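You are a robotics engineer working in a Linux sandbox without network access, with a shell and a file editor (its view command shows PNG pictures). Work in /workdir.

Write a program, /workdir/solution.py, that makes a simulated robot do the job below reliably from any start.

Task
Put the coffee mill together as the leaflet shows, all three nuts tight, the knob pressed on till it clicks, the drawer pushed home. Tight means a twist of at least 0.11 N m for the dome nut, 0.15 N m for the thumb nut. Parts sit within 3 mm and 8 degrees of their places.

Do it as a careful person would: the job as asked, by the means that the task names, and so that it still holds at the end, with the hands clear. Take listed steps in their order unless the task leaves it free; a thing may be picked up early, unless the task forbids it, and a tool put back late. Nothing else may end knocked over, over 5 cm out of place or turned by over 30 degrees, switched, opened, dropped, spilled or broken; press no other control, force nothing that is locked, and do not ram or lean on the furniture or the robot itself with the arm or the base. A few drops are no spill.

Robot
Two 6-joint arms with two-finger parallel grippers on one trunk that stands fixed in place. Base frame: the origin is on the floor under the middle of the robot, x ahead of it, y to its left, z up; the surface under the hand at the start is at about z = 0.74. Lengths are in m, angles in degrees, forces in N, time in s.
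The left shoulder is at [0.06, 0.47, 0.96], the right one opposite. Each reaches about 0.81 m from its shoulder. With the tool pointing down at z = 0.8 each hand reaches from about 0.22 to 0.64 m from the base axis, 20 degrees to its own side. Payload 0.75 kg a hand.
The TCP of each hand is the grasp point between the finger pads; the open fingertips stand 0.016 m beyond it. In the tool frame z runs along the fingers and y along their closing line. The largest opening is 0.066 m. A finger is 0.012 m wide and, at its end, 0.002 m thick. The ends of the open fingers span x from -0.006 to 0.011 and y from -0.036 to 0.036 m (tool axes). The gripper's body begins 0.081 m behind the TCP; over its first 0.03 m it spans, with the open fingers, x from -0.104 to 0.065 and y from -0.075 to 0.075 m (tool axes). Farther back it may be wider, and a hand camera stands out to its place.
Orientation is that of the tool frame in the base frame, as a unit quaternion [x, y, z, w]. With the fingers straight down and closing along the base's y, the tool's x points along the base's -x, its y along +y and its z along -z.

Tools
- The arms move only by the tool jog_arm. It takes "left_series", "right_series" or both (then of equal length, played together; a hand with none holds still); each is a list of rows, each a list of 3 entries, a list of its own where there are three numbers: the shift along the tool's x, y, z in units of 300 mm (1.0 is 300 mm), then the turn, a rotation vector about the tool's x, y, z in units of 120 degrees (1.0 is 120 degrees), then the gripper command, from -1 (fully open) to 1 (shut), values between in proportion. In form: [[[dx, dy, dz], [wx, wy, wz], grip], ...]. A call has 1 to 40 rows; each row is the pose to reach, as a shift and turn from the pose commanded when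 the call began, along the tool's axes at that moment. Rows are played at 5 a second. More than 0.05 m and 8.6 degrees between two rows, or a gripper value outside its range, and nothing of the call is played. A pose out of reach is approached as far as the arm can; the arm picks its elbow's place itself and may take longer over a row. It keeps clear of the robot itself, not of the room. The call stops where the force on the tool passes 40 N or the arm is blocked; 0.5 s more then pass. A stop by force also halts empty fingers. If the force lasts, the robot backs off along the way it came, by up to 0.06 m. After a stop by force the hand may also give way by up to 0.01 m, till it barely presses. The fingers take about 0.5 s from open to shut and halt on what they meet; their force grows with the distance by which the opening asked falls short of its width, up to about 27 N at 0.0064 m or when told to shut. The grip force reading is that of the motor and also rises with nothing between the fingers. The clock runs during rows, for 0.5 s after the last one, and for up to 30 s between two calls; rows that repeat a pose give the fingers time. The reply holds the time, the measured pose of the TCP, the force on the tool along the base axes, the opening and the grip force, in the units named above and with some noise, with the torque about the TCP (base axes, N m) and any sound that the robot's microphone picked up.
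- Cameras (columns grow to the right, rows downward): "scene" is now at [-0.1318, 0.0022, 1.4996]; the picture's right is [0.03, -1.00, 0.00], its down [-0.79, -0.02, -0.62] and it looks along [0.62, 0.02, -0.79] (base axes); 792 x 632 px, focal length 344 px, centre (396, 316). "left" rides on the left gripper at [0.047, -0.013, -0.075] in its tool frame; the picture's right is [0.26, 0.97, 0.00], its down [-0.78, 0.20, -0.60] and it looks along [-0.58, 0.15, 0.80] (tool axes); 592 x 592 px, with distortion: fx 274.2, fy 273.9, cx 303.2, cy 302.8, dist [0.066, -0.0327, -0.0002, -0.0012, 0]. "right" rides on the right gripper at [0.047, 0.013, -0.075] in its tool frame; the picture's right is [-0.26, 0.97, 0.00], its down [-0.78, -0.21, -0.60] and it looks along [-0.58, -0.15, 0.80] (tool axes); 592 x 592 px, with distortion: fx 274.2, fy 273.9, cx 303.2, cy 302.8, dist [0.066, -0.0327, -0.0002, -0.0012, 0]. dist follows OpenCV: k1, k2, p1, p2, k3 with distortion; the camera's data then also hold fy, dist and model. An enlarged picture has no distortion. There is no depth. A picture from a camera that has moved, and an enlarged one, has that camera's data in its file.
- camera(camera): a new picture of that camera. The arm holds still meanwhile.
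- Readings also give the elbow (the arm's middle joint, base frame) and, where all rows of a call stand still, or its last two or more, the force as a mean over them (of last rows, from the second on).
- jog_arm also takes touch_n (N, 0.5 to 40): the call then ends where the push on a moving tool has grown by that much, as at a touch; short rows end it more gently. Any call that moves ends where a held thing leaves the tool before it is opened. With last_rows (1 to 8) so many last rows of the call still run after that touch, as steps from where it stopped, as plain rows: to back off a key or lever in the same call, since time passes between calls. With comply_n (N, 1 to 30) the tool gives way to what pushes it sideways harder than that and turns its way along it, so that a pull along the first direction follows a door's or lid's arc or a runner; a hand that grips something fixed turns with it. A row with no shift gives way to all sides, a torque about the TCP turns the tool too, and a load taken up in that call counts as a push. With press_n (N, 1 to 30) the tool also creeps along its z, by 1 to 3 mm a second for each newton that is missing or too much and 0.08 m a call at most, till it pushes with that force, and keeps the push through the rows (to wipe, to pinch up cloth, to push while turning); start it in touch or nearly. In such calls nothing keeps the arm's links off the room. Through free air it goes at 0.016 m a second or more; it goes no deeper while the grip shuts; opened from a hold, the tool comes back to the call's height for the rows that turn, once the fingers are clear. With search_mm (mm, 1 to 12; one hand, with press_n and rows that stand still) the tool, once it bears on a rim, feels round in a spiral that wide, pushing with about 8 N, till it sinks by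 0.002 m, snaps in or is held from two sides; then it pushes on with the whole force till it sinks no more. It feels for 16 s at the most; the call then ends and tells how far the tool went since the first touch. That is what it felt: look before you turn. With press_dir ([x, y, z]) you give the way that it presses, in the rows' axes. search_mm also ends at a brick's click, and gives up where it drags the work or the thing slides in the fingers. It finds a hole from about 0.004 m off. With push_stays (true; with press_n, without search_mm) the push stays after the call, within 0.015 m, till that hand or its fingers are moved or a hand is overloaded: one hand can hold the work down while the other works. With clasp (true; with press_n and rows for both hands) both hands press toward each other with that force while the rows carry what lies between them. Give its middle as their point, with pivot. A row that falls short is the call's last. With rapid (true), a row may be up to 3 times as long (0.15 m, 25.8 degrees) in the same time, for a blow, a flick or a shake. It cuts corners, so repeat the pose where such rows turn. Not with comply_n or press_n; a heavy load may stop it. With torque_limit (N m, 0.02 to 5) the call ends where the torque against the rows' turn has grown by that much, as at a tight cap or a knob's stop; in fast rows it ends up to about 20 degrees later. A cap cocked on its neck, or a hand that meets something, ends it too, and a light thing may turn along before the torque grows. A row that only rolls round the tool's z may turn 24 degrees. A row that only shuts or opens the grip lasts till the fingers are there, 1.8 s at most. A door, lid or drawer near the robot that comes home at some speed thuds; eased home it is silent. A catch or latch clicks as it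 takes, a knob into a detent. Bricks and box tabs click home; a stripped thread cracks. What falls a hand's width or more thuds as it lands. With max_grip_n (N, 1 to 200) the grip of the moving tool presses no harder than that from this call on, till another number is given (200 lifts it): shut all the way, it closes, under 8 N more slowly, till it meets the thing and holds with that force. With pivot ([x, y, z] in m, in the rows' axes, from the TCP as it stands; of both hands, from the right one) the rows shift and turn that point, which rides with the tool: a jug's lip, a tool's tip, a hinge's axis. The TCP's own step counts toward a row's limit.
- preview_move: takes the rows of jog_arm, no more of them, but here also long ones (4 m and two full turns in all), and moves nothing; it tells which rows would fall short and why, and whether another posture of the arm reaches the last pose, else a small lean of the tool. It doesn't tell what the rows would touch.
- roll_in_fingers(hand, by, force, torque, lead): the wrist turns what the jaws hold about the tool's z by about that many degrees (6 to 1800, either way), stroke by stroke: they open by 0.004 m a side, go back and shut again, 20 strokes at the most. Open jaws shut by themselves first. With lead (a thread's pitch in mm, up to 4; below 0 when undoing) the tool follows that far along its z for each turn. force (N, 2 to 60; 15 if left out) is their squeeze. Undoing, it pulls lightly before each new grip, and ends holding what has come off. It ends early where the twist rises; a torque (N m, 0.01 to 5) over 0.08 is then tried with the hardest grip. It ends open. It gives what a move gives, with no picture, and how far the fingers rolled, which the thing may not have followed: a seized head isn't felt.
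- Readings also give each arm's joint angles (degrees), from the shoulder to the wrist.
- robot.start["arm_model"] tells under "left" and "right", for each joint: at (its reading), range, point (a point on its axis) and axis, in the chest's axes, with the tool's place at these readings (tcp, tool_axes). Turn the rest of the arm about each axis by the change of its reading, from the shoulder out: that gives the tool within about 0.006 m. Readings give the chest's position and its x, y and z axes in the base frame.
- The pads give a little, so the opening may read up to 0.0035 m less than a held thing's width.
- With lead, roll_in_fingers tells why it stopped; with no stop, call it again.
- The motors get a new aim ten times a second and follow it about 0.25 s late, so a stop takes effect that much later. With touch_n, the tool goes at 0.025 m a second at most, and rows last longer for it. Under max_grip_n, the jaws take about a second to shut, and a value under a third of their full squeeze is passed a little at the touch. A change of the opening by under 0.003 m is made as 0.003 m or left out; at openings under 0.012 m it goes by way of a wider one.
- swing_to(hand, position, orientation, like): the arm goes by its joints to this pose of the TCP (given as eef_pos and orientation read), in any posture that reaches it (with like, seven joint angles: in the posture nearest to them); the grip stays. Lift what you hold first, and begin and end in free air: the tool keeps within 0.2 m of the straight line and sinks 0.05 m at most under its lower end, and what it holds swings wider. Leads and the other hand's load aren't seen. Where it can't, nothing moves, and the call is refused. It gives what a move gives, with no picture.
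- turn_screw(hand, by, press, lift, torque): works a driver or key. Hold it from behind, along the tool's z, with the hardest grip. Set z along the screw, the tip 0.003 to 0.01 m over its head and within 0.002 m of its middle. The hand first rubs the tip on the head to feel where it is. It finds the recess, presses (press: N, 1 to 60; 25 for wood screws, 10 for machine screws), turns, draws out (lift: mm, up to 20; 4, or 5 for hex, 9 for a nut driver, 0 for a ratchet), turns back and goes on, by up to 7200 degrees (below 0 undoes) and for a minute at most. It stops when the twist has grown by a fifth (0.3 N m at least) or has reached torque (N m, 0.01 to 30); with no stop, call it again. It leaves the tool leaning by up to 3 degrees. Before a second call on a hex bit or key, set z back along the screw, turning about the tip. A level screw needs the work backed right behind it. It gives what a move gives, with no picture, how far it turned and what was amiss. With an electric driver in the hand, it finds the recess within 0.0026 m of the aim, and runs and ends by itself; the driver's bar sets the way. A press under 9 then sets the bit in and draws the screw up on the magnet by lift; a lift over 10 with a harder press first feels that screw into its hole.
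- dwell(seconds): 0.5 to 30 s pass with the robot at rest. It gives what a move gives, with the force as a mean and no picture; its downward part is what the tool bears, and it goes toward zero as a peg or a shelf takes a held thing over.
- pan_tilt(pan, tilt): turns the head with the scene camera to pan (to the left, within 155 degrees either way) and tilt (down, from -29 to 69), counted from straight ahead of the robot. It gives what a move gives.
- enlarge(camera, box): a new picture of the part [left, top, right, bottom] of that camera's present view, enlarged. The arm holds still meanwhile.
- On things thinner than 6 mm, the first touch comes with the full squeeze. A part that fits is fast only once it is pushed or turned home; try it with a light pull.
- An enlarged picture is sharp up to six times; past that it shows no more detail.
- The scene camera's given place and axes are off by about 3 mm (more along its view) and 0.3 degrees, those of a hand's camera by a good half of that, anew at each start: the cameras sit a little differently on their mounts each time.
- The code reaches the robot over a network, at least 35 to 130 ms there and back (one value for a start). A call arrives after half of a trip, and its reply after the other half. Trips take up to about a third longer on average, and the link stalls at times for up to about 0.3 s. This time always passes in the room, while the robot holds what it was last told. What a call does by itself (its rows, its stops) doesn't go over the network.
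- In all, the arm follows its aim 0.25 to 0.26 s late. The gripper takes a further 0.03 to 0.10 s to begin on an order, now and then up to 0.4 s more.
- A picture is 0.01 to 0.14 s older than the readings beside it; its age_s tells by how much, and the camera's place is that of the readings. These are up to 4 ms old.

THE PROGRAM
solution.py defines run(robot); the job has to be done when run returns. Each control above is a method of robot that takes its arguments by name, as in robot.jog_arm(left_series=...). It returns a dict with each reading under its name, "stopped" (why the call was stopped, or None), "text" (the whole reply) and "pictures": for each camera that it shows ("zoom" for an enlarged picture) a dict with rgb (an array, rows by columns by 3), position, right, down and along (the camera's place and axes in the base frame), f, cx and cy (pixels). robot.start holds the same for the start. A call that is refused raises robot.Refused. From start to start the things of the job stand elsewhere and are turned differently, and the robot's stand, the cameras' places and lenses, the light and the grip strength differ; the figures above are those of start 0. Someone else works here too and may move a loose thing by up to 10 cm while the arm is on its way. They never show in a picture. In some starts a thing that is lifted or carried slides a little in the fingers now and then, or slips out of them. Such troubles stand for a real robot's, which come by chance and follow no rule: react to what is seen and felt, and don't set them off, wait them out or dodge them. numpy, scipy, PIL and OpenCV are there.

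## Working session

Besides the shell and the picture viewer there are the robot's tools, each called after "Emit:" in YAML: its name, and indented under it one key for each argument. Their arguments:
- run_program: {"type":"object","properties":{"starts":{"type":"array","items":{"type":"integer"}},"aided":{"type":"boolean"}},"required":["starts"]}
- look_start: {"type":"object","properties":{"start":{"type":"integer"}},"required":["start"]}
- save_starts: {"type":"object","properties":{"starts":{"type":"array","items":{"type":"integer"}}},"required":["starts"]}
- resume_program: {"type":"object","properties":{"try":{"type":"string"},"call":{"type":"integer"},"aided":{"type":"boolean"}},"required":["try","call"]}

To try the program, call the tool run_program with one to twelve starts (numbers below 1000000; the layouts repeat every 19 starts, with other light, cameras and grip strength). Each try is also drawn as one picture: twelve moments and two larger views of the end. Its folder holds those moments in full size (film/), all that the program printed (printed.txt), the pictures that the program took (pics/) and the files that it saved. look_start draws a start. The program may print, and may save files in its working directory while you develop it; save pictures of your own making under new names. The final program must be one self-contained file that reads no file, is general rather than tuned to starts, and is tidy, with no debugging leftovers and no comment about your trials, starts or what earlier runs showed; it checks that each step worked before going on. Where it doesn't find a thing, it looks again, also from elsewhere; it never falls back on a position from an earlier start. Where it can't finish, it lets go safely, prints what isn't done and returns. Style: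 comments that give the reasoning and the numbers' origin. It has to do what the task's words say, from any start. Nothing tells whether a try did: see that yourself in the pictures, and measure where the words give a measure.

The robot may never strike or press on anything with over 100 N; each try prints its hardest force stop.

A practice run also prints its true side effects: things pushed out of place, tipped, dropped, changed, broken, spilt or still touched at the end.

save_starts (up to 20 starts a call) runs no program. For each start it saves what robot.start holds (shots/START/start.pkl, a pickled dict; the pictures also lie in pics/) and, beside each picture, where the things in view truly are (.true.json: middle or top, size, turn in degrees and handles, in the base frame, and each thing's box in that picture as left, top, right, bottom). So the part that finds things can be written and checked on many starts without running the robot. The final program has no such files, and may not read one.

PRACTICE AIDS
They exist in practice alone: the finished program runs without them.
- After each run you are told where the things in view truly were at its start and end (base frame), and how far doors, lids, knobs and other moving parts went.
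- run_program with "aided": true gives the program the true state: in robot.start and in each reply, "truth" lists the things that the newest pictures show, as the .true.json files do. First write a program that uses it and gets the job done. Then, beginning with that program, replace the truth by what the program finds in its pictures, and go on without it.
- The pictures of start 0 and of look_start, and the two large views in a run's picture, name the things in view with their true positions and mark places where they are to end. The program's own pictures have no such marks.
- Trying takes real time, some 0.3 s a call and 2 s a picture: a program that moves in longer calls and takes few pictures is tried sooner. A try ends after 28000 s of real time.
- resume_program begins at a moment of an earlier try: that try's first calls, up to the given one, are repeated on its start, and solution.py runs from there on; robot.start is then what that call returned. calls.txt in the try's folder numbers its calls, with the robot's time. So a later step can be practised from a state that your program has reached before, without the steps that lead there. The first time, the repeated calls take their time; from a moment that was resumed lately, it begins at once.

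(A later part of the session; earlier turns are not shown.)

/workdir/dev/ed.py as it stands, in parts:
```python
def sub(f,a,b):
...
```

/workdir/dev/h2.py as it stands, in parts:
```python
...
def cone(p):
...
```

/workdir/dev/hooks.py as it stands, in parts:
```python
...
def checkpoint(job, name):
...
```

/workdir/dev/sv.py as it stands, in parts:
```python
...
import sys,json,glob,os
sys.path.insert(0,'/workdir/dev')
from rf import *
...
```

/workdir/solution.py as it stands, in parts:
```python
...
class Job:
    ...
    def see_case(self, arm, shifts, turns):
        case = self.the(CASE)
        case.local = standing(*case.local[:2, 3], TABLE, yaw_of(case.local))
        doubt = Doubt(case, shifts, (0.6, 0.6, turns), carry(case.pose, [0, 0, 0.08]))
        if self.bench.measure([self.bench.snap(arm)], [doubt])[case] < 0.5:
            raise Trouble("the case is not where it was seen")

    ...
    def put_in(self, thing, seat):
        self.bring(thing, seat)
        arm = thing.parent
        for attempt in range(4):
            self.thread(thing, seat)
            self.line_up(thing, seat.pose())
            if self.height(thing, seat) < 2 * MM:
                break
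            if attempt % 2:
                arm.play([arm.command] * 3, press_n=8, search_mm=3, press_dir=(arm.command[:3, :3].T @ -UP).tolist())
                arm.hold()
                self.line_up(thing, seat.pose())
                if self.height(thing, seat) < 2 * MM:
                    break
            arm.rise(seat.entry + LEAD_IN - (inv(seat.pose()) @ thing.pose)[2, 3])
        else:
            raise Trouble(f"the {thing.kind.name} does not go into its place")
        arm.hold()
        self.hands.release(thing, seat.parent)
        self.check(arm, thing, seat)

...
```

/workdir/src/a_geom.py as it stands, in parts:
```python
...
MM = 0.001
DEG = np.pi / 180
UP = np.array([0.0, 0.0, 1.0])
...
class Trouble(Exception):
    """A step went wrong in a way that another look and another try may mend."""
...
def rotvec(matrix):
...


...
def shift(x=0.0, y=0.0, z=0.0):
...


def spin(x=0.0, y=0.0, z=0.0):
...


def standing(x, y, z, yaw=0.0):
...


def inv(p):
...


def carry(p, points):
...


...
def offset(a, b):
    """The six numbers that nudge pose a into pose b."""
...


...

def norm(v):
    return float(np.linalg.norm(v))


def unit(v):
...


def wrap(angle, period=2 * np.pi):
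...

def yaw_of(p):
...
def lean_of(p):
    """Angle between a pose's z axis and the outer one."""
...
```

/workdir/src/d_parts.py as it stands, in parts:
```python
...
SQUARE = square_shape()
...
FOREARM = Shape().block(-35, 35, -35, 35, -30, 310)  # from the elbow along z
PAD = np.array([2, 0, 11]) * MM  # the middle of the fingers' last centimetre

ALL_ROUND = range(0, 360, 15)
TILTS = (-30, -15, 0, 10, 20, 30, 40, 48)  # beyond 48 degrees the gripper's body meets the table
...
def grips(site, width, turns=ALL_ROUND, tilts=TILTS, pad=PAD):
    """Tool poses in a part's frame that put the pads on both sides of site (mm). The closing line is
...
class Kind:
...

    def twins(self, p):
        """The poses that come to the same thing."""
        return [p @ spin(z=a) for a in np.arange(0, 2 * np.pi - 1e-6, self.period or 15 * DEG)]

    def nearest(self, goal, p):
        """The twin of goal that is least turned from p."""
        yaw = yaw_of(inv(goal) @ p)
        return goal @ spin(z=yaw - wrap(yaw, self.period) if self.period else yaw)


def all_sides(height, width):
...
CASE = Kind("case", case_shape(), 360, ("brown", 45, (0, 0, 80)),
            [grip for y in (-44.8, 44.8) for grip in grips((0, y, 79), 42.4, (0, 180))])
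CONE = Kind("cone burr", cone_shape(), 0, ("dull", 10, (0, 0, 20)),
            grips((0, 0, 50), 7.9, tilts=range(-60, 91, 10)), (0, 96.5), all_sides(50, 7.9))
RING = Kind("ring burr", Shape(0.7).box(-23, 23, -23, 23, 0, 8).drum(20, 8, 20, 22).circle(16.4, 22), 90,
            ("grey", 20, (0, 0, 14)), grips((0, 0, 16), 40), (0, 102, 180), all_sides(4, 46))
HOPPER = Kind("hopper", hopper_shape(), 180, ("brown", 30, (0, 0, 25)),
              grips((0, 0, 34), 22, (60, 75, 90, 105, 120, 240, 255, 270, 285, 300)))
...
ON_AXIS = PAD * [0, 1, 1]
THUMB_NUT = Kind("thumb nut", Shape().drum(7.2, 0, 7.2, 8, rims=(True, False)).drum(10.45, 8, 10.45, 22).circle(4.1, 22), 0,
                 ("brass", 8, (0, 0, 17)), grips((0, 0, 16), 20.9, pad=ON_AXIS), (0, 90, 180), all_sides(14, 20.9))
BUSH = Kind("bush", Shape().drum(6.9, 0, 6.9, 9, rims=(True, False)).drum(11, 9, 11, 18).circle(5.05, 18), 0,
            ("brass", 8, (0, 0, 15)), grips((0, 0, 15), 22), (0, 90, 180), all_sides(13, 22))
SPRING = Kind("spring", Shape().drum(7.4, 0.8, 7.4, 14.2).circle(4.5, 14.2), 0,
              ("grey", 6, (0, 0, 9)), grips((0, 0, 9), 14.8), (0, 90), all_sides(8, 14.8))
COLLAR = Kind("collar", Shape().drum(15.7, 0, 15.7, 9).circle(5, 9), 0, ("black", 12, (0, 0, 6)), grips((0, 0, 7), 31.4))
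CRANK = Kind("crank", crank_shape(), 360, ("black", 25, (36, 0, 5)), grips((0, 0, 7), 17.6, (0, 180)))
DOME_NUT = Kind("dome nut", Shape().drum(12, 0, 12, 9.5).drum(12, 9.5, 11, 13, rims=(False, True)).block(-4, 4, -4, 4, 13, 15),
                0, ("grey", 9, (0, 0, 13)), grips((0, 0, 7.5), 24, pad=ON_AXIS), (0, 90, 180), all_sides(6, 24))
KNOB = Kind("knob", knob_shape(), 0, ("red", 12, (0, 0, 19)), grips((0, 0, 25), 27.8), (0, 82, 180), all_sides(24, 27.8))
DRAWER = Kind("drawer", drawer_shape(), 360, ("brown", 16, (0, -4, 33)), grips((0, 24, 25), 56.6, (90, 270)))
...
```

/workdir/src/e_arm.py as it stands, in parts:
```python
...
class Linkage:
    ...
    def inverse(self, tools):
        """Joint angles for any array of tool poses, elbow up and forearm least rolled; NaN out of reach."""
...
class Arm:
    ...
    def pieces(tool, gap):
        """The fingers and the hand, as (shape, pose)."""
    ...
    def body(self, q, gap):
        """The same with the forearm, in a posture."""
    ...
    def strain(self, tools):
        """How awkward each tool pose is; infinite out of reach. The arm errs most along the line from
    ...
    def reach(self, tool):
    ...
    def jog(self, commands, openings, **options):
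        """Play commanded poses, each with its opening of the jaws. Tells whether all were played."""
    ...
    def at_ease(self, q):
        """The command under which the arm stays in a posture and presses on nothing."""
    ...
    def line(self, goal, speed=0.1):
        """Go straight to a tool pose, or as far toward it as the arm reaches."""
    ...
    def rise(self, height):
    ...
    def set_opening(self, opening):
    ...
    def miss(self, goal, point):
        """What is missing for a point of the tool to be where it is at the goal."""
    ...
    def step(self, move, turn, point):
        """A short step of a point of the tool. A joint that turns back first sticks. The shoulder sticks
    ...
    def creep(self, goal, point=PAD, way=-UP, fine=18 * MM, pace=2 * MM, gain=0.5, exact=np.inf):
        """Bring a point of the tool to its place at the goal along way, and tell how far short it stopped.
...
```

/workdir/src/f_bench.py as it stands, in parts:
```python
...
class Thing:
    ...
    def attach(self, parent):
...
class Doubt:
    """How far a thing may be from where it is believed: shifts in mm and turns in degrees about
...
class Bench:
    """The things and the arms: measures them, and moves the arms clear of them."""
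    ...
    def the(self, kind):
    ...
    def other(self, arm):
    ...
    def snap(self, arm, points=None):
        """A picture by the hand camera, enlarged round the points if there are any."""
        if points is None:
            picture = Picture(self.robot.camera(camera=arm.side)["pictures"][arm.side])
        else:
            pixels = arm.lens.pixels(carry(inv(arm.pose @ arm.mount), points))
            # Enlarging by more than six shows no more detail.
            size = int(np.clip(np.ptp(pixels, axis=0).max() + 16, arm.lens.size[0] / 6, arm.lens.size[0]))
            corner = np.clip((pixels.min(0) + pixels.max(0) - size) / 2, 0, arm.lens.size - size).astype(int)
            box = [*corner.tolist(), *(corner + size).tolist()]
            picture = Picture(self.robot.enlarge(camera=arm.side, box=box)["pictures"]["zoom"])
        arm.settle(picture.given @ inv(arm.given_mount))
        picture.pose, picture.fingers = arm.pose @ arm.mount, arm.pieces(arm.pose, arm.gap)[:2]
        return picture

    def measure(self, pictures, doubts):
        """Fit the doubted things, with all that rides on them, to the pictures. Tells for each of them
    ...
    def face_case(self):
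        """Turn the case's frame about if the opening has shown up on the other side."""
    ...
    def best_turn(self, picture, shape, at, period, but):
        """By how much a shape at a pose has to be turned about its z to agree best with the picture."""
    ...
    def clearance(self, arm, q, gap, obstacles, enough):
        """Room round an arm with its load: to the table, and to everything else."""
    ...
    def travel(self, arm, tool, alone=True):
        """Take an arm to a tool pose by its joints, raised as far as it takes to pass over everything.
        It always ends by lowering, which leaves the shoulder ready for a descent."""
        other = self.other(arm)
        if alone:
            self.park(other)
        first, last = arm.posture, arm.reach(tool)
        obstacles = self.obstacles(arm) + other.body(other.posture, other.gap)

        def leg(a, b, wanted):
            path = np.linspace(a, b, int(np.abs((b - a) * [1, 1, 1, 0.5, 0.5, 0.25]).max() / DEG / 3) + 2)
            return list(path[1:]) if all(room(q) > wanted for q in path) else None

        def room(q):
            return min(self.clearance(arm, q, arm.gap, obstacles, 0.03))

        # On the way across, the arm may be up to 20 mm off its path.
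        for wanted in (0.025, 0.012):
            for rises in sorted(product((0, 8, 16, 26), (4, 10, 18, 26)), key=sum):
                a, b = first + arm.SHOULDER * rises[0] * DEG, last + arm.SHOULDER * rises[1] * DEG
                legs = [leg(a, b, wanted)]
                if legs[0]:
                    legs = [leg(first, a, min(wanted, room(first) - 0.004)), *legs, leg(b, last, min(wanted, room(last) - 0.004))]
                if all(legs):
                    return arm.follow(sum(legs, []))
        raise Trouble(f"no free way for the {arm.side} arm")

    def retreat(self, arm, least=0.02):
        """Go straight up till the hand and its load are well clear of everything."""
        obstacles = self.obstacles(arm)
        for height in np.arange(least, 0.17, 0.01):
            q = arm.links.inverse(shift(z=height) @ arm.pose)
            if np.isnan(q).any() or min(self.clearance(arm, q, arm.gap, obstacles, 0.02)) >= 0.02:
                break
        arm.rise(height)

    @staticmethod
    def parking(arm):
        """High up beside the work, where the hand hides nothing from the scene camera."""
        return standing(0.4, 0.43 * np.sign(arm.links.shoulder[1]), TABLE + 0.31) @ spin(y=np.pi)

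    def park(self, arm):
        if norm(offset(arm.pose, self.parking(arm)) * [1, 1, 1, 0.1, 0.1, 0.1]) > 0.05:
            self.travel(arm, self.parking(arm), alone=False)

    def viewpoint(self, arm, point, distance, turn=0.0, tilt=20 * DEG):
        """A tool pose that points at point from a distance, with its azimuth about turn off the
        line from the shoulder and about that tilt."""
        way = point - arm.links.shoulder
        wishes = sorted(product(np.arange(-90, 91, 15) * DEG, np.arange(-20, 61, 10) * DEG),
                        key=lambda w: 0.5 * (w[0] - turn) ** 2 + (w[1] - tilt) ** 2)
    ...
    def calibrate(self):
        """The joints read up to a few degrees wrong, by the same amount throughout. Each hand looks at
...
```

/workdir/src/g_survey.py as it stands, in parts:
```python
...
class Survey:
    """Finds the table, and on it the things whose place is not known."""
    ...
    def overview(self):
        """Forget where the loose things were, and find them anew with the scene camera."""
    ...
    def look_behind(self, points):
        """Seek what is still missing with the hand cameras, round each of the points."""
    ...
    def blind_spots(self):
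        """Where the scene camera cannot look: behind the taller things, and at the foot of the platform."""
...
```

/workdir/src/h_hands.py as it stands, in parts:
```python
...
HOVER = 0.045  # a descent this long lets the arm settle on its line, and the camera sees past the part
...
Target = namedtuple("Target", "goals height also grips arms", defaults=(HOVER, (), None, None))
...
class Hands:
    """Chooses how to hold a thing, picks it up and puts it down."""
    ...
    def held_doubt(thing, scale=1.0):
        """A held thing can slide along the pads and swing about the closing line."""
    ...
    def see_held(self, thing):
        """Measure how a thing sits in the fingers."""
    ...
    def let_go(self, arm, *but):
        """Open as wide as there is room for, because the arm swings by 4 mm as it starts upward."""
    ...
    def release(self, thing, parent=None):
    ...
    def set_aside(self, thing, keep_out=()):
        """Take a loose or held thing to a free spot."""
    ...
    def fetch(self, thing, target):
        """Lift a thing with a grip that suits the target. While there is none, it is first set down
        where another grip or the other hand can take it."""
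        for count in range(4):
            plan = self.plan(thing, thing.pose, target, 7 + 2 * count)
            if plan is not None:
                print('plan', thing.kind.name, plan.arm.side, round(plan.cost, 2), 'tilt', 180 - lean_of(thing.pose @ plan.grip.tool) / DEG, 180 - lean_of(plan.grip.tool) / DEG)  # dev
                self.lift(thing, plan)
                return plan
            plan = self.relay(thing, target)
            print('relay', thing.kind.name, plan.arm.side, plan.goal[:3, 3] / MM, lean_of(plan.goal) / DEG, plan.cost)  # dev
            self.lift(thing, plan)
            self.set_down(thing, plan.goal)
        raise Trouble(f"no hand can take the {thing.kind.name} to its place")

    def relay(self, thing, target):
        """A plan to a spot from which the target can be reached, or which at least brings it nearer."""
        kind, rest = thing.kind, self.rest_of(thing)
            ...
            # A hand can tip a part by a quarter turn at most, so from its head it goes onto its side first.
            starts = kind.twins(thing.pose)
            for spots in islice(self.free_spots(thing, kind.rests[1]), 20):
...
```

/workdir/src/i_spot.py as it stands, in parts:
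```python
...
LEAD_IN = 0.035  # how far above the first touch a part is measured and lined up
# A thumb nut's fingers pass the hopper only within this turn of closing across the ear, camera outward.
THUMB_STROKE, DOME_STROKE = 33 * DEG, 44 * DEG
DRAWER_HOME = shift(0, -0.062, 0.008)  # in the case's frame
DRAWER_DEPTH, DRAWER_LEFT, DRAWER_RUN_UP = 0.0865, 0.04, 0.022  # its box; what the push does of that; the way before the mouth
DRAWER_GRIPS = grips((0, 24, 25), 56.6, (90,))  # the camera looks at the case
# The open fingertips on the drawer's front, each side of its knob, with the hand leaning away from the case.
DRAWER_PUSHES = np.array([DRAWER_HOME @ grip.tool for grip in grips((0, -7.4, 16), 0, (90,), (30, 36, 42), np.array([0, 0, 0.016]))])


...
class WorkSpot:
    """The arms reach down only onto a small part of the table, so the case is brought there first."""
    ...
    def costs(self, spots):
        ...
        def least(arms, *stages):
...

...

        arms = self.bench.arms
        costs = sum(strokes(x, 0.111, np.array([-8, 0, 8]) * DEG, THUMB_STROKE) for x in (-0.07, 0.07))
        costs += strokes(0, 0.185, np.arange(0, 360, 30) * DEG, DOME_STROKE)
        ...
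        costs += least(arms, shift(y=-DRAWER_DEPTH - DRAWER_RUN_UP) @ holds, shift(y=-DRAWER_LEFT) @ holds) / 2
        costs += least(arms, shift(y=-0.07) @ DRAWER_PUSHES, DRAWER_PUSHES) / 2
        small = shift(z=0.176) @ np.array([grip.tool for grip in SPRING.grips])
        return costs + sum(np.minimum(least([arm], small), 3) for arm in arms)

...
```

```bash
cd /workdir; cat dev/ed.py; cat > src/j_mill.py <<'EOF'


# ---------------------------------------------------------------- fitting the parts

SHAFT_TIP, BRIDGE = 0.112, 0.029  # above the cone burr's foot; the hopper's bridge above its foot


class Seat:
    """Where a part sits on its parent, and the way there in mm above that place: where it first meets
    something (entry), from where on the fit is close (snug), from where it may be let go (slack), and
    where it then comes to rest. It fits after each turn by period, or any way round."""

    def __init__(self, parent, place, entry, snug, slack, rest=0, period=0):
        self.parent, self.local, self.period = parent, shift(*np.array(place) * MM), period * DEG
        self.entry, self.snug, self.slack, self.rest = np.array([entry, snug, slack, rest]) * MM

    def pose(self, height=0.0):
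        return self.parent.pose @ self.local @ shift(z=height)

    def nearest(self, goal, p):
        """The twin of goal that is least turned from p."""
        yaw = yaw_of(inv(goal) @ p)
        return goal @ spin(z=yaw - wrap(yaw, self.period) if self.period else yaw)

    def height(self, thing):
        """How far a part is above the seat; infinite if it is beside it or askew."""
        local = inv(self.pose()) @ thing.pose
        print('height', thing.kind.name, local[:3, 3] / MM, round(lean_of(local) / DEG, 1), round(wrap(yaw_of(local), self.period or 1e-6) / DEG))  # dev
        return local[2, 3] if norm(local[:2, 3]) < 3 * MM and lean_of(local) < 8 * DEG else np.inf

    def assume(self, thing, height):
        """Take a part to be that far above the seat."""
        thing.parent, thing.local = self.parent, inv(self.parent.pose) @ self.nearest(self.pose(height), thing.pose)


class Mill:
    """Puts parts into their seats."""

    def __init__(self, hands):
        self.hands, self.bench = hands, hands.bench
        self.case, self.cone, self.crank = case, cone, crank = [self.bench.the(kind) for kind in (CASE, CONE, CRANK)]
        self.seats = {CONE: [Seat(case, (0, 0, 60), 12, 12, 6)],
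                      RING: [Seat(case, (0, 0, 72), 100, 8, 4, period=90)],
                      HOPPER: [Seat(case, (0, 0, 80), 63, 13, 6, period=180)],
                      THUMB_NUT: [Seat(case, (x, 0, 84), 9, 9, 8, 6) for x in (-70, 70)],
                      BUSH: [Seat(case, (0, 0, 109), 63, 9, 5)],
                      SPRING: [Seat(cone, (0, 0, 67), 45, 36, 10, 2)],
                      COLLAR: [Seat(cone, (0, 0, 83), 29, 20, 8)],
                      CRANK: [Seat(cone, (0, 0, 92), 20, 11, 6, period=90)],
                      DOME_NUT: [Seat(cone, (0, 0, 102), 10, 10, 9, 7)],
                      KNOB: [Seat(crank, (72, 0, 10), 15, 15, 12)]}

    # -------- measuring

    def doubts(self, *more):
        doubts = [Doubt(self.case, 2.5, (0.5, 0.5, 0.8), carry(self.case.pose, [0, 0, 0.09]))]
        cranked = self.crank.parent is self.cone
        if self.cone.parent is self.case:
            # The shaft has play in its bearing; it leans less once the bush holds it.
            lean = 0.5 if self.bench.the(BUSH).parent is self.case else 1.5
            doubts.append(Doubt(self.cone, (0.1, 0.1, 0.3), (lean, lean, 4 * cranked)))
        if cranked:
            doubts.append(Doubt(self.crank, 0.3, (0.7, 0.7, 0)))
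        return list({doubt.thing: doubt for doubt in doubts + list(more)}.values())

    def see(self, arm, points, *doubts):
        """Measure the mill in a whole picture and one enlarged round the points. It counts only if the
        case is in it. Tells what share of each thing's edges was found."""
        before = {thing: thing.local for thing in self.bench.things}
        found = self.bench.measure([self.bench.snap(arm), self.bench.snap(arm, points)], self.doubts(*doubts))
        if found[self.case] < 0.45:
            for thing, local in before.items():
                thing.local = local
            raise Trouble("the case is not where it was seen")
        return found

    def line_up(self, thing, target):
        """Measure a held part and the mill in the same pictures, so that the arm's errors drop out."""
        near = carry(target, list(product((-0.015, 0.015), repeat=3)))
        for _ in range(2):
            before = thing.local
            if self.see(thing.parent, np.vstack([thing.corners, near]), self.hands.held_doubt(thing))[thing] > 0.5:
                return
            thing.local = before
            self.hands.see_held(thing)

    def views(self, point, arm=None):
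        """Yields an arm whose camera is on a point: the given one as it stands, then each from above."""
        if arm is not None:
            yield arm
        for arm in sorted(self.bench.arms, key=lambda arm: norm(arm.links.shoulder - point)):
            tool = self.bench.viewpoint(arm, point, 0.07, tilt=10 * DEG)
            if tool is not None:
                self.bench.travel(arm, tool)
                yield arm

    def sits(self, thing, seat, arm=None):
        """Whether a part has come to rest in its seat. One that sticks on the way counts as loose again."""
        height = np.clip((inv(seat.pose()) @ thing.pose)[2, 3], 0, seat.slack)
        for arm in self.views(carry(seat.pose(), thing.kind.shape.middle * UP), arm):
            seat.assume(thing, (height + min(height, seat.rest)) / 2)
            doubt = Doubt(thing, (0.5, 0.5, 2), (1.5, 1.5, 3 if seat.period else 0))
            support = self.see(arm, thing.corners, doubt)[thing]
            self.compare(thing)  # dev
            if support > 0.5:
                if seat.height(thing) < seat.rest + 3 * MM:
                    return True
                thing.attach(None)
                return False
        thing.parent = thing.local = None
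        raise Trouble(f"the {thing.kind.name} is not to be seen in its place")

    # -------- fitting

    def lower(self, thing, seat, goal, **options):
        return thing.parent.creep(seat.nearest(goal, thing.pose) @ inv(thing.local), thing.local[:3, 3], **options)

    def thread(self, thing, seat):
        """Line a held part up and lower it into its seat."""
        gate = seat.pose(seat.entry)
        self.line_up(thing, gate)
        gate = seat.pose(seat.entry)
        if seat.entry > seat.snug:
            # First the bore goes over the shaft's tip, wherever that leans.
            gate = pose(gate, carry(self.cone.pose, [0, 0, SHAFT_TIP - BRIDGE * (thing.kind is HOPPER)]))
        if thing.kind in (RING, HOPPER):
            # These have room round the shaft, and are lined up again above the close fit.
            self.lower(thing, seat, gate, fine=8 * MM, pace=4 * MM)
            if self.lower(thing, seat, seat.pose(seat.snug + 0.028), fine=0, pace=6 * MM) > 5 * MM:
                return
            self.line_up(thing, seat.pose(seat.snug))
            gate = seat.pose(seat.snug)
        self.lower(thing, seat, shift(z=MM) @ gate, exact=0.7 * MM)
        print('gate', offset(thing.pose, gate)[:3] / MM)  # dev
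        # Once it is guided, the part decides where the hand goes.
        left = self.lower(thing, seat, seat.pose(seat.rest - MM), fine=np.inf, pace=np.clip(seat.entry / 10, 2 * MM, 4 * MM), gain=0.15)
        print('left', round(left / MM, 1), thing.parent.force)  # dev

    def offer(self, thing, seat):
        """Fetch a part and bring it into its seat, as far as it goes without force. Tells the arm."""
        def height():
            self.line_up(thing, seat.pose())
            return seat.height(thing)

        above = seat.entry + LEAD_IN
        plan = self.hands.fetch(thing, Target(twins(seat.pose(), seat.period), above))
        arm = plan.arm
        self.bench.travel(arm, shift(z=above) @ plan.goal @ inv(thing.local))
        for attempt in range(5):
            self.thread(thing, seat)
            left = height()
            if left > seat.slack and attempt % 2:
                arm.press(-UP, 8, search_mm=3)
                left = height()
            if left < seat.slack:
                return arm
            arm.hold()
            arm.rise(above + 0.01 - (inv(seat.pose()) @ thing.pose)[2, 3])
            if thing is self.crank and left < seat.snug + 2 * MM:
                # It rode on the square. Its hole has 15 degrees of play, so three turns cover all.
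                self.cone.local = self.cone.local @ spin(z=30 * DEG)
        raise Trouble(f"the {thing.kind.name} does not go into its place")

    def put_in(self, thing, seat):
        if thing.parent is seat.parent and self.sits(thing, seat):
            return
        for _ in range(3):
            if thing is self.crank and thing.local is not None:
                self.see_square()
            arm = self.offer(thing, seat)
            self.hands.release(thing, seat.parent)
            if self.sits(thing, seat, arm):
                return
        raise Trouble(f"the {thing.kind.name} sticks above its place")

    def add(self, kind):
        self.put_in(self.bench.the(kind), self.seats[kind][0])

    def see_square(self):
        """Find out how the square on the shaft is turned."""
        for arm in self.views(carry(self.cone.pose, [0, 0, 0.098])):
            self.see(arm, carry(self.cone.pose, SQUARE.corners * [4, 4, 1]))
            picture = self.bench.snap(arm, carry(self.cone.pose, SQUARE.corners))
            turn = self.bench.best_turn(picture, SQUARE, self.cone.pose, 90 * DEG, [self.cone])
            self.cone.local = self.cone.local @ spin(z=turn)
            self.compare(self.cone)  # dev
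            return

    def see_crank(self, arm):
        """Find out how far the shaft has turned with the crank on it."""
        turn = self.bench.best_turn(self.bench.snap(arm), CRANK.shape, self.crank.pose, 2 * np.pi, [self.crank])
        self.cone.local = self.cone.local @ spin(z=turn)

    # -------- the knob

    def press_knob(self):
        """Put the knob on the crank's pin and press it till it clicks."""
        def press(arm):
            arm.heard = ""
            # Push fits take up to 30 N.
            for force in (15, 22, 30):
                arm.press(-UP, force)
                print('pressed', force, (inv(seat.pose()) @ arm.pose)[:3, 3] / MM, 'click' in arm.heard)  # dev
                if "click" in arm.heard:
                    return True
            return False

        knob, seat = self.bench.the(KNOB), self.seats[KNOB][0]
        clicked = False
        if knob.parent is not self.crank:
            arm = self.offer(knob, seat)
            clicked = "click" in arm.heard or press(arm)
            self.hands.release(knob, self.crank)
        else:
            arm = next(self.views(carry(self.crank.pose, CRANK.shape.middle)))
            self.see_crank(arm)
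        if not clicked:
            # It slid in the jaws, so the shut fingertips press on its top.
            plan = self.hands.plan(knob, None, Target([knob.pose], grips=KNOB_PRESSES))
            if plan is None:
                raise Trouble("no hand can press on the knob")
            arm, tool = plan.arm, plan.grip.tool
            self.bench.travel(arm, shift(z=HOVER) @ knob.pose @ tool)
            if self.see(arm, knob.corners, Doubt(knob, (0.5, 0.5, 3), (2, 2, 0)))[knob] > 0.5:
                arm.set_opening(0.0)
                arm.creep(knob.pose @ tool, fine=10 * MM, pace=3 * MM)
                press(arm)
                self.bench.retreat(arm, HOVER)
                arm.set_opening(arm.OPEN)
        if not self.sits(knob, seat, arm):
            knob.attach(self.crank)
            raise Trouble("the knob is not pressed on")

    # -------- the drawer

    def drawer_at(self, distance, height=0.0):
        """The drawer's pose that far out from home."""
        return self.case.pose @ DRAWER_HOME @ shift(y=-distance, z=height)

    def drawer_out(self):
        local = inv(self.drawer_at(0)) @ self.bench.the(DRAWER).pose
        print('drawer', local[:3, 3] / MM, rotvec(local) / DEG)  # dev
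        return -local[1, 3]

    def insert_drawer(self):
        """Hold the drawer by its sides and put it into the opening, till the fingers are near the case."""
        def move(distance, height, way, **options):
            far_end = carry(drawer.local, [0, DRAWER_DEPTH, 0])
            arm.creep(self.drawer_at(distance, height) @ inv(drawer.local), far_end, self.case.pose[:3, :3] @ way, **options)

        drawer = self.bench.the(DRAWER)
        start = DRAWER_DEPTH + DRAWER_RUN_UP
        run_up = shift(y=DRAWER_LEFT - start, z=DRAWER_RUN_UP)
        arm = self.hands.fetch(drawer, Target([self.drawer_at(DRAWER_LEFT)], also=[run_up], grips=DRAWER_GRIPS)).arm
        # The arm is only exact on its way down, so the drawer comes in on a slant. It passes the mouth
        # 2 mm high, which is half of the room above it.
        slant, ahead = unit([0, 1, -1]), np.array([0, 1, 0])
        for _ in range(5):
            self.bench.travel(arm, self.drawer_at(start, DRAWER_RUN_UP + 2 * MM) @ inv(drawer.local))
            self.line_up(drawer, self.drawer_at(0))
            move(DRAWER_DEPTH + 10 * MM, 12 * MM, slant, fine=np.inf, pace=3 * MM)
            self.line_up(drawer, self.drawer_at(0))
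            move(DRAWER_DEPTH + MM, 3 * MM, slant, exact=0.5 * MM)
            self.drawer_out()  # dev
            move(DRAWER_DEPTH - 3 * MM, -MM, slant)
            move(DRAWER_DEPTH - 12 * MM, 0, ahead, pace=3 * MM, gain=0.3)
            self.line_up(drawer, self.drawer_at(0))
            if self.drawer_out() < DRAWER_DEPTH - 7 * MM:
                move(DRAWER_LEFT, 0, ahead, fine=np.inf, pace=4 * MM, gain=0.3)
                self.line_up(drawer, self.drawer_at(0))
                if self.drawer_out() < DRAWER_LEFT + 6 * MM:
                    return self.hands.release(drawer, self.case)
            arm.line(self.drawer_at(start, 3 * MM) @ inv(drawer.local), 0.05)
        raise Trouble("the drawer does not go into the opening")

    def push_drawer(self):
        """Put the drawer in and push it home."""
        def look():
            if self.see(arm, drawer.corners, Doubt(drawer, (0.5, 3, 0.7), (1.5, 0.3, 0.7)))[drawer] < 0.45:
                drawer.parent = drawer.local = None
                raise Trouble("the drawer is not in the opening")
            self.compare(drawer)  # dev
            return self.drawer_out()

        drawer = self.bench.the(DRAWER)
        if drawer.parent is not self.case:
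            self.bench.face_case()
            self.insert_drawer()
        # The hand is aimed past home, as its joints give. The case then slides before anything is forced.
        for beyond in (2 * MM, 4 * MM, 6 * MM):
            before = shift(y=-self.drawer_out() - 0.012)
            plan = self.hands.plan(drawer, None, Target([self.drawer_at(0)], also=[before], grips=DRAWER_PUSHES))
            if plan is None:
                raise Trouble("no hand can push the drawer")
            arm, tool, ahead = plan.arm, plan.grip.tool, self.case.pose[:3, 1]
            arm.opening = plan.grip.width + 16 * MM
            self.bench.travel(arm, shift(z=HOVER) @ self.drawer_at(0) @ before @ tool)
            arm.creep(self.drawer_at(look() + 0.012) @ tool, fine=0, pace=4 * MM)
            arm.creep(self.drawer_at(-beyond) @ tool, way=ahead, fine=np.inf, pace=4 * MM)
            drawer.local = DRAWER_HOME
            arm.line(shift(*-0.015 * ahead + 0.01 * UP) @ arm.pose, 0.05)
            self.bench.retreat(arm, HOVER)
            if look() < 1.5 * MM:
                return
        raise Trouble("the drawer does not go home")
EOF
cat > src/k_nuts.py <<'EOF'


# ---------------------------------------------------------------- the nuts

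class NutHand:
    """An upright hand round a nut that sits on its thread. It turns the nut in strokes, from -stroke to
    stroke about its azimuth in the case's frame. The threads are right-handed, with 1 mm of pitch."""

    def __init__(self, mill, nut, seat, arm, azimuth, stroke):
        self.mill, self.nut, self.seat, self.arm, self.azimuth, self.stroke = mill, nut, seat, arm, azimuth, stroke
        self.grip = next(grip for grip in nut.kind.grips if lean_of(grip.tool) > 179 * DEG)
        self.loose = self.grip.width + 7 * MM
        self.trim = np.zeros(3)  # makes up for the arm's sinking while the wrist rocks
        mill.bench.travel(arm, shift(z=HOVER) @ self.tool())
        self.look()
        arm.opening = self.loose + 3 * MM
        if arm.creep(self.tool(), fine=15 * MM, pace=3 * MM) > 4 * MM:
            raise Trouble(f"the fingers met something above the {nut.kind.name}")

    def tool(self):
        axes = self.mill.case.pose @ spin(z=self.azimuth) @ spin(y=np.pi)
        return pose(axes, carry(self.nut.pose, self.grip.tool[:3, 3]))

    def look(self):
        """Measure how far the nut still is above its seat."""
        if self.nut.kind is DOME_NUT:
            self.mill.see_crank(self.arm)
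        self.seat.assume(self.nut, (inv(self.seat.pose()) @ self.nut.pose)[2, 3])
        if self.mill.see(self.arm, self.nut.corners, Doubt(self.nut, (0.3, 0.3, 1), 0))[self.nut] < 0.4:
            raise Trouble(f"the {self.nut.kind.name} is not on its thread")
        self.mill.compare(self.nut)  # dev
        return self.seat.height(self.nut)

    def turn(self, span, pace, squeeze, count=1, **options):
        """Strokes through the angle span, at pace a row, with the jaws asked that much narrower than
        the nut. Tells whether they all were played."""
        def sweep(first, last, step, opening):
            return [(middle @ spin(z=angle), opening) for angle in np.linspace(first, last, int(abs(last - first) / step) + 2)]

        arm, fast = self.arm, 23 * DEG  # the robot's limit for a row that only rolls is 24 degrees
        self.trim = np.clip(self.trim + 0.6 * arm.miss(self.tool(), ON_AXIS), -6 * MM, 6 * MM)
        print('hand', arm.miss(self.tool(), ON_AXIS) / MM, 'trim', self.trim / MM)  # dev
        middle = shift(*self.trim) @ arm.at_ease(arm.reach(self.tool()))
        first = -np.sign(span) * self.stroke
        arm.set_opening(self.loose)
        arm.jog(*zip(*sweep(yaw_of(inv(middle) @ arm.command), first, fast, self.loose)))
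        rows = sweep(first, first + span, pace, self.grip.width - squeeze)
        rows += (sweep(first + span, first, fast, self.loose) + rows) * (count - 1)
        free = arm.jog(*zip(*rows[:40]), **options)
        self.twist = arm.twist
        print('turn', free, round(arm.twist, 2), arm.gap / MM, arm.force, round(yaw_of(inv(middle) @ arm.read) / DEG))  # dev
        arm.set_opening(self.loose)
        return free

    def run_down(self):
        """Spin the nut down with a light grip, till it resists or gets no lower."""
        heights = [self.look()]
        for _ in range(30):
            free = self.turn(2 * self.stroke, 23 * DEG, 4.5 * MM, 4, torque_limit=0.12)
            self.nut.local = shift(z=-0.5 * MM * free) @ self.nut.local
            heights.append(self.look())
            if not free and heights[-1] < 2 * MM or len(heights) > 3 and heights[-4] - heights[-1] < 0.5 * MM:
                break

    def tighten(self, torque):
        """Turn with the full grip till the nut has twice borne well over torque. The aim is twice that;
        the pads slip at about 0.3 N m, and the reading is up to 0.06 N m off."""
        self.run_down()
        firm = 0
        for _ in range(8):
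            free = self.turn(2 * self.stroke, 2.5 * DEG, self.grip.width, torque_limit=2 * torque)
            firm = firm + 1 if not free or self.twist > torque + 0.06 else 0
            if self.look() < 2 * MM and firm >= 2:
                return
        raise Trouble(f"the {self.nut.kind.name} does not get tight")

    def turn_crank(self, direction, back):
        """Turn the shaft by the dome nut till the crank points that way in the case's frame. A nut that
        is not yet tight can only turn it clockwise; back is how far it may go the other way."""
        for _ in range(40):
            left = (yaw_of(inv(self.mill.case.pose) @ self.mill.crank.pose) - direction + back) % (2 * np.pi) - back
            print('crank left', round(left / DEG))  # dev
            if -max(back * (back < 20 * DEG), 4 * DEG) <= left < 4 * DEG:
                return
            self.turn(np.clip(left, -2 * self.stroke, 2 * self.stroke), 7 * DEG, 4.5 * MM)
            self.look()
        raise Trouble("the crank does not turn")

    def leave(self):
        self.arm.hold()
        self.mill.hands.let_go(self.arm, self.nut)


class Nuts:
    """Puts the nuts on and tightens them."""

    THUMB_TORQUE, DOME_TORQUE = 0.15, 0.11  # N m, as the task asks
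    # The shaft turns freely, so the other hand holds the crank: its open jaws come from outside, each side of the
    # crank's end. That arm is soft, and gives way by up to 20 degrees of the crank.
    HOLDS = grips((72, 0, 5), 28, (180,), range(50, 91, 10)) + grips((72, 0, 5), 28, (0,), range(-90, -49, 10))
    GIVE, APPROACH = 20 * DEG, 0.04

    def __init__(self, mill):
        self.mill, self.bench, self.hands = mill, mill.bench, mill.hands

    def azimuths(self, nut, seat, stroke, azimuths):
        """The ways in which a hand can stand over a nut and make its strokes, as (effort, arm, azimuth)."""
        place = carry(seat.pose(seat.rest), [0, 0, 0.02])
        tools = np.array([[pose(self.mill.case.pose @ spin(z=azimuth + turn) @ spin(y=np.pi), place)
                           for turn in (-stroke, 0, stroke)] for azimuth in azimuths])
        ways = [(effort, arm, azimuth) for arm in self.bench.arms
                for effort, azimuth in zip(self.hands.effort(arm, tools, LEAD_IN).mean(1), azimuths) if effort < np.inf]
        if not ways:
            raise Trouble(f"no hand reaches the {nut.kind.name} upright")
        return sorted(ways, key=lambda way: way[0])

    def thumb_nut(self, number):
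        seat = self.mill.seats[THUMB_NUT][number]
        nuts = [nut for nut in self.bench.placed if nut.kind is THUMB_NUT]
        nuts = [nut for nut in nuts if nut.parent is None or norm(offset(nut.pose, seat.pose())[:2]) < 0.02]
        if not nuts:
            raise Trouble("a thumb nut is not to be seen")
        nut = min(nuts, key=lambda nut: norm(offset(nut.pose, seat.pose())[:2]))
        self.mill.put_in(nut, seat)
        outward = np.pi * (seat.local[0, 3] > 0)
        _, arm, azimuth = self.azimuths(nut, seat, THUMB_STROKE, outward + THUMB_AZIMUTHS)[0]
        hand = NutHand(self.mill, nut, seat, arm, azimuth, THUMB_STROKE)
        hand.tighten(self.THUMB_TORQUE)
        hand.leave()

    def plan_hold(self, nut, seat):
        """Which hand turns the dome nut at which azimuth, and where and how the other one holds the crank."""
        case, crank = self.mill.case, self.mill.crank
        hub, choices = carry(inv(case.pose), crank.pose[:3, 3]), []
        directions = np.arange(0, 360, 15) * DEG
        moves = [spin(z=10 * DEG), spin(z=-self.GIVE)]
        for effort, arm, azimuth in self.azimuths(nut, seat, DOME_STROKE, np.arange(0, 360, 30) * DEG)[:10]:
            for direction, hold in product(directions, self.HOLDS):
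                tools = [case.pose @ standing(*hub, direction) @ move @ hold.tool for move in moves]
                tools.append(tools[0] @ shift(z=-self.APPROACH))
                choices.append((2 * effort + self.bench.other(arm).strain(np.array(tools)).mean(), arm, azimuth, direction, hold, tools))
        obstacles = self.bench.obstacles(crank)
        for room in (0.02, 0.008):
            for cost, arm, azimuth, direction, hold, tools in sorted(choices, key=lambda choice: choice[0]):
                if cost > 20:
                    break
                holder = self.bench.other(arm)
                tool = pose(case.pose @ spin(z=azimuth) @ spin(y=np.pi), carry(seat.pose(), [0, 0, 0.016]))
                swept = sum((arm.body(arm.links.inverse(tool @ spin(z=turn)), 0.032) for turn in np.linspace(-1, 1, 5) * DOME_STROKE), [])
                if all(min(self.bench.clearance(holder, holder.reach(tool), hold.width, obstacles + swept, room)) >= room for tool in tools):
                    print('hold', round(cost, 1), arm.side, round(azimuth / DEG), round(direction / DEG), round(180 - lean_of(hold.tool) / DEG), hold.tool[2, 0] > 0, room)  # dev
                    return arm, azimuth, direction, hold
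        raise Trouble("no hand can hold the crank")

    def dome_nut(self):
        nut, seat, crank = self.bench.the(DOME_NUT), self.mill.seats[DOME_NUT][0], self.mill.crank
        self.bench.face_case()
        if nut.parent is seat.parent:
            self.mill.see_crank(next(self.mill.views(nut.pose[:3, 3])))
        self.mill.put_in(nut, seat)
        self.mill.checkpoint('dome_on')  # dev
        arm, azimuth, direction, hold = self.plan_hold(nut, seat)
        hand, holder = NutHand(self.mill, nut, seat, arm, azimuth, DOME_STROKE), self.bench.other(arm)
        hand.turn_crank(direction, 12 * DEG)
        holder.opening = hold.width
        self.bench.travel(holder, crank.pose @ hold.tool @ shift(z=-self.APPROACH), alone=False)
        if self.bench.measure([self.bench.snap(holder)], self.mill.doubts())[crank] < 0.4:
            raise Trouble("the crank is not where it was seen")
        tool = crank.pose @ hold.tool
        if holder.creep(tool, way=tool[:3, 2], fine=20 * MM, pace=4 * MM) > 5 * MM:
            raise Trouble("the fingers met the crank's end")
        holder.hold()
        hand.tighten(self.DOME_TORQUE)
        self.bench.withdraw(holder)
        self.bench.park(holder)
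        # In the leaflet the crank points along the case's x.
        hand.look()
        hand.turn_crank(0, 90 * DEG)
        hand.leave()
EOF
cat > src/l_run.py <<'EOF'


# ---------------------------------------------------------------- the job

class Job:
    TRIES = 6  # for each step

    def __init__(self, robot):
        self.bench = Bench(robot)
        self.survey = Survey(self.bench)
        self.hands = Hands(self.bench, self.survey)
        self.spot, self.mill = WorkSpot(self.hands), Mill(self.hands)
        self.nuts = Nuts(self.mill)

    def steps(self):
        """The leaflet's steps in their order. Each checks its own result, and can be begun again."""
        def parts(*kinds):
            return [(f"the {kind.name} put in", partial(self.mill.add, kind)) for kind in kinds]

        return [("the parts found", self.look_round), ("the case set within reach", self.spot.place_case),
                *parts(CONE, RING, HOPPER),
                ("the first thumb nut tight", partial(self.nuts.thumb_nut, 0)),
                ("the second thumb nut tight", partial(self.nuts.thumb_nut, 1)),
                *parts(BUSH, SPRING, COLLAR, CRANK),
                ("the dome nut tight", self.nuts.dome_nut), ("the knob pressed on", self.mill.press_knob),
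                ("the drawer pushed home", self.mill.push_drawer)]

    def look_round(self):
        for arm in self.bench.arms:
            arm.hold()
        self.survey.overview()
        self.bench.calibrate()
        self.survey.look_behind(self.survey.blind_spots())

    def clear_hands(self):
        """Set down what a hand still holds, note what it has lost, and take the hands out of the work."""
        # The hand that leans most may be under the other one.
        for arm in sorted(self.bench.arms, key=lambda arm: lean_of(arm.pose)):
            arm.hold()
            thing = next((thing for thing in self.bench.things if thing.parent is arm), None)
            if thing is None:
                self.hands.let_go(arm)
            elif thing.kind is CASE:
                self.hands.release(thing)
            elif arm.gap > 3 * MM:
                self.bench.retreat(arm, HOVER)
                self.hands.set_aside(thing)
            else:
                # What slipped out over its seat may have dropped into it.
                seats = [seat for seat in self.mill.seats.get(thing.kind, []) if norm(offset(seat.pose(), thing.pose)[:2]) < 0.01]
                if seats:
                    seats[0].assume(thing, seats[0].rest)
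                else:
                    thing.parent = thing.local = None
                self.hands.let_go(arm)

    def recover(self):
        self.clear_hands()
        self.survey.overview()
        self.survey.look_behind(self.survey.blind_spots())

    def attempt(self, step):
        """Tells whether a step came off."""
        for count in range(self.TRIES):
            try:
                if count:
                    self.recover()
                step()
                return True
            except (Trouble, self.bench.robot.Refused) as trouble:
                print(f"Trouble: {trouble}.")
        return False

    def finish(self):
        self.clear_hands()
        for arm in self.bench.arms:
            self.bench.park(arm)

    def run(self, first=0):
        steps = self.steps()[first:]
        while steps and self.attempt(steps[0][1]):
            self.mill.checkpoint(f's{len(self.steps()) - len(steps) + 1:02d}')  # dev
            steps.pop(0)
        self.attempt(self.finish)
        print("Not done: " + ", ".join(name for name, _ in steps) + "." if steps else "The mill is put together.")


def run(robot):
    Job(robot).run()
EOF
python - <<'EOF'
import sys; sys.path.insert(0,'/workdir/dev')
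from ed import sub
sub('/workdir/src/d_parts.py','''
    def twins(self, p):
        """The poses that come to the same thing."""
        return [p @ spin(z=a) for a in np.arange(0, 2 * np.pi - 1e-6, self.period or 15 * DEG)]

    def nearest(self, goal, p):
        """The twin of goal that is least turned from p."""
        yaw = yaw_of(inv(goal) @ p)
        return goal @ spin(z=yaw - wrap(yaw, self.period) if self.period else yaw)
''','')
sub('/workdir/src/a_geom.py','''def norm(v):''','''def twins(p, period):
    """The poses that come to the same for a thing with that period about its z; 0 is for a round one."""
    return [p @ spin(z=angle) for angle in np.arange(0, 2 * np.pi - 1e-6, period or 15 * DEG)]


def norm(v):''')
sub('/workdir/src/h_hands.py','starts = kind.twins(thing.pose)','starts = twins(thing.pose, kind.period)')
sub('/workdir/src/i_spot.py','''DRAWER_PUSHES = np.array([DRAWER_HOME @ grip.tool for grip in grips((0, -7.4, 16), 0, (90,), (30, 36, 42), np.array([0, 0, 0.016]))])
''','''DRAWER_PUSHES = grips((0, -7.4, 16), 20, (90,), (36, 42, 48), TIPS)
KNOB_PRESSES = grips((0, 0, 34), 0, tilts=(0, 15), pad=TIPS)
''')
sub('/workdir/src/i_spot.py','''        costs += least(arms, shift(y=-0.07) @ DRAWER_PUSHES, DRAWER_PUSHES) / 2
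''','''        pushes = DRAWER_HOME @ np.array([grip.tool for grip in DRAWER_PUSHES])
        costs += least(arms, shift(y=-DRAWER_LEFT - 0.02) @ pushes, pushes) / 2
''')
sub('/workdir/src/i_spot.py','np.array([-8, 0, 8]) * DEG, THUMB_STROKE','THUMB_AZIMUTHS, THUMB_STROKE')
sub('/workdir/src/i_spot.py','THUMB_STROKE, DOME_STROKE = 33 * DEG, 44 * DEG\n','THUMB_AZIMUTHS, THUMB_STROKE, DOME_STROKE = np.array([-6, 0, 6]) * DEG, 33 * DEG, 44 * DEG\n')
sub('/workdir/src/d_parts.py',"PAD = np.array([2, 0, 11]) * MM  # the middle of the fingers' last centimetre\n","PAD = np.array([2, 0, 11]) * MM  # the middle of the fingers' last centimetre\nTIPS = np.array([2, 0, 16]) * MM\n")
sub('/workdir/src/f_bench.py','''picture.pose, picture.fingers = arm.pose @ arm.mount, arm.pieces(arm.pose, arm.gap)[:2]''','''other = self.other(arm)
        picture.pose, picture.fingers = arm.pose @ arm.mount, arm.pieces(arm.pose, arm.gap)[:2] + other.pieces(other.pose, other.gap)''')
sub('/workdir/src/f_bench.py','''    @staticmethod
    def parking(arm):''','''    @staticmethod
    def withdraw(arm):
        """Draw the fingers back along their length."""
        arm.line(arm.pose @ shift(z=-0.05), 0.06)

    @staticmethod
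    def parking(arm):''')
sub('/workdir/src/h_hands.py','''        for count in range(4):
            plan = self.plan(thing, thing.pose, target, 7 + 2 * count)''','''        if thing.local is None:
            raise Trouble(f"the {thing.kind.name} is not to be seen")
        for count in range(4):
            plan = self.plan(thing, thing.pose, target, 7 + 2 * count)''')
EOF
grep -n "heard" src/*.py
```

```text
def sub(f,a,b):
    f='/workdir/src/'+f if '/' not in f else f
    s=open(f).read(); assert s.count(a)==1,(f,s.count(a),a); open(f,'w').write(s.replace(a,b))
src/e_arm.py:74:        self.heard = ""  # what the robot has replied lately, sounds included
src/e_arm.py:93:        self.heard += reply["text"]
src/j_mill.py:199:            arm.heard = ""
src/j_mill.py:203:                print('pressed', force, (inv(seat.pose()) @ arm.pose)[:3, 3] / MM, 'click' in arm.heard)  # dev
src/j_mill.py:204:                if "click" in arm.heard:
src/j_mill.py:212:            clicked = "click" in arm.heard or press(arm)
```

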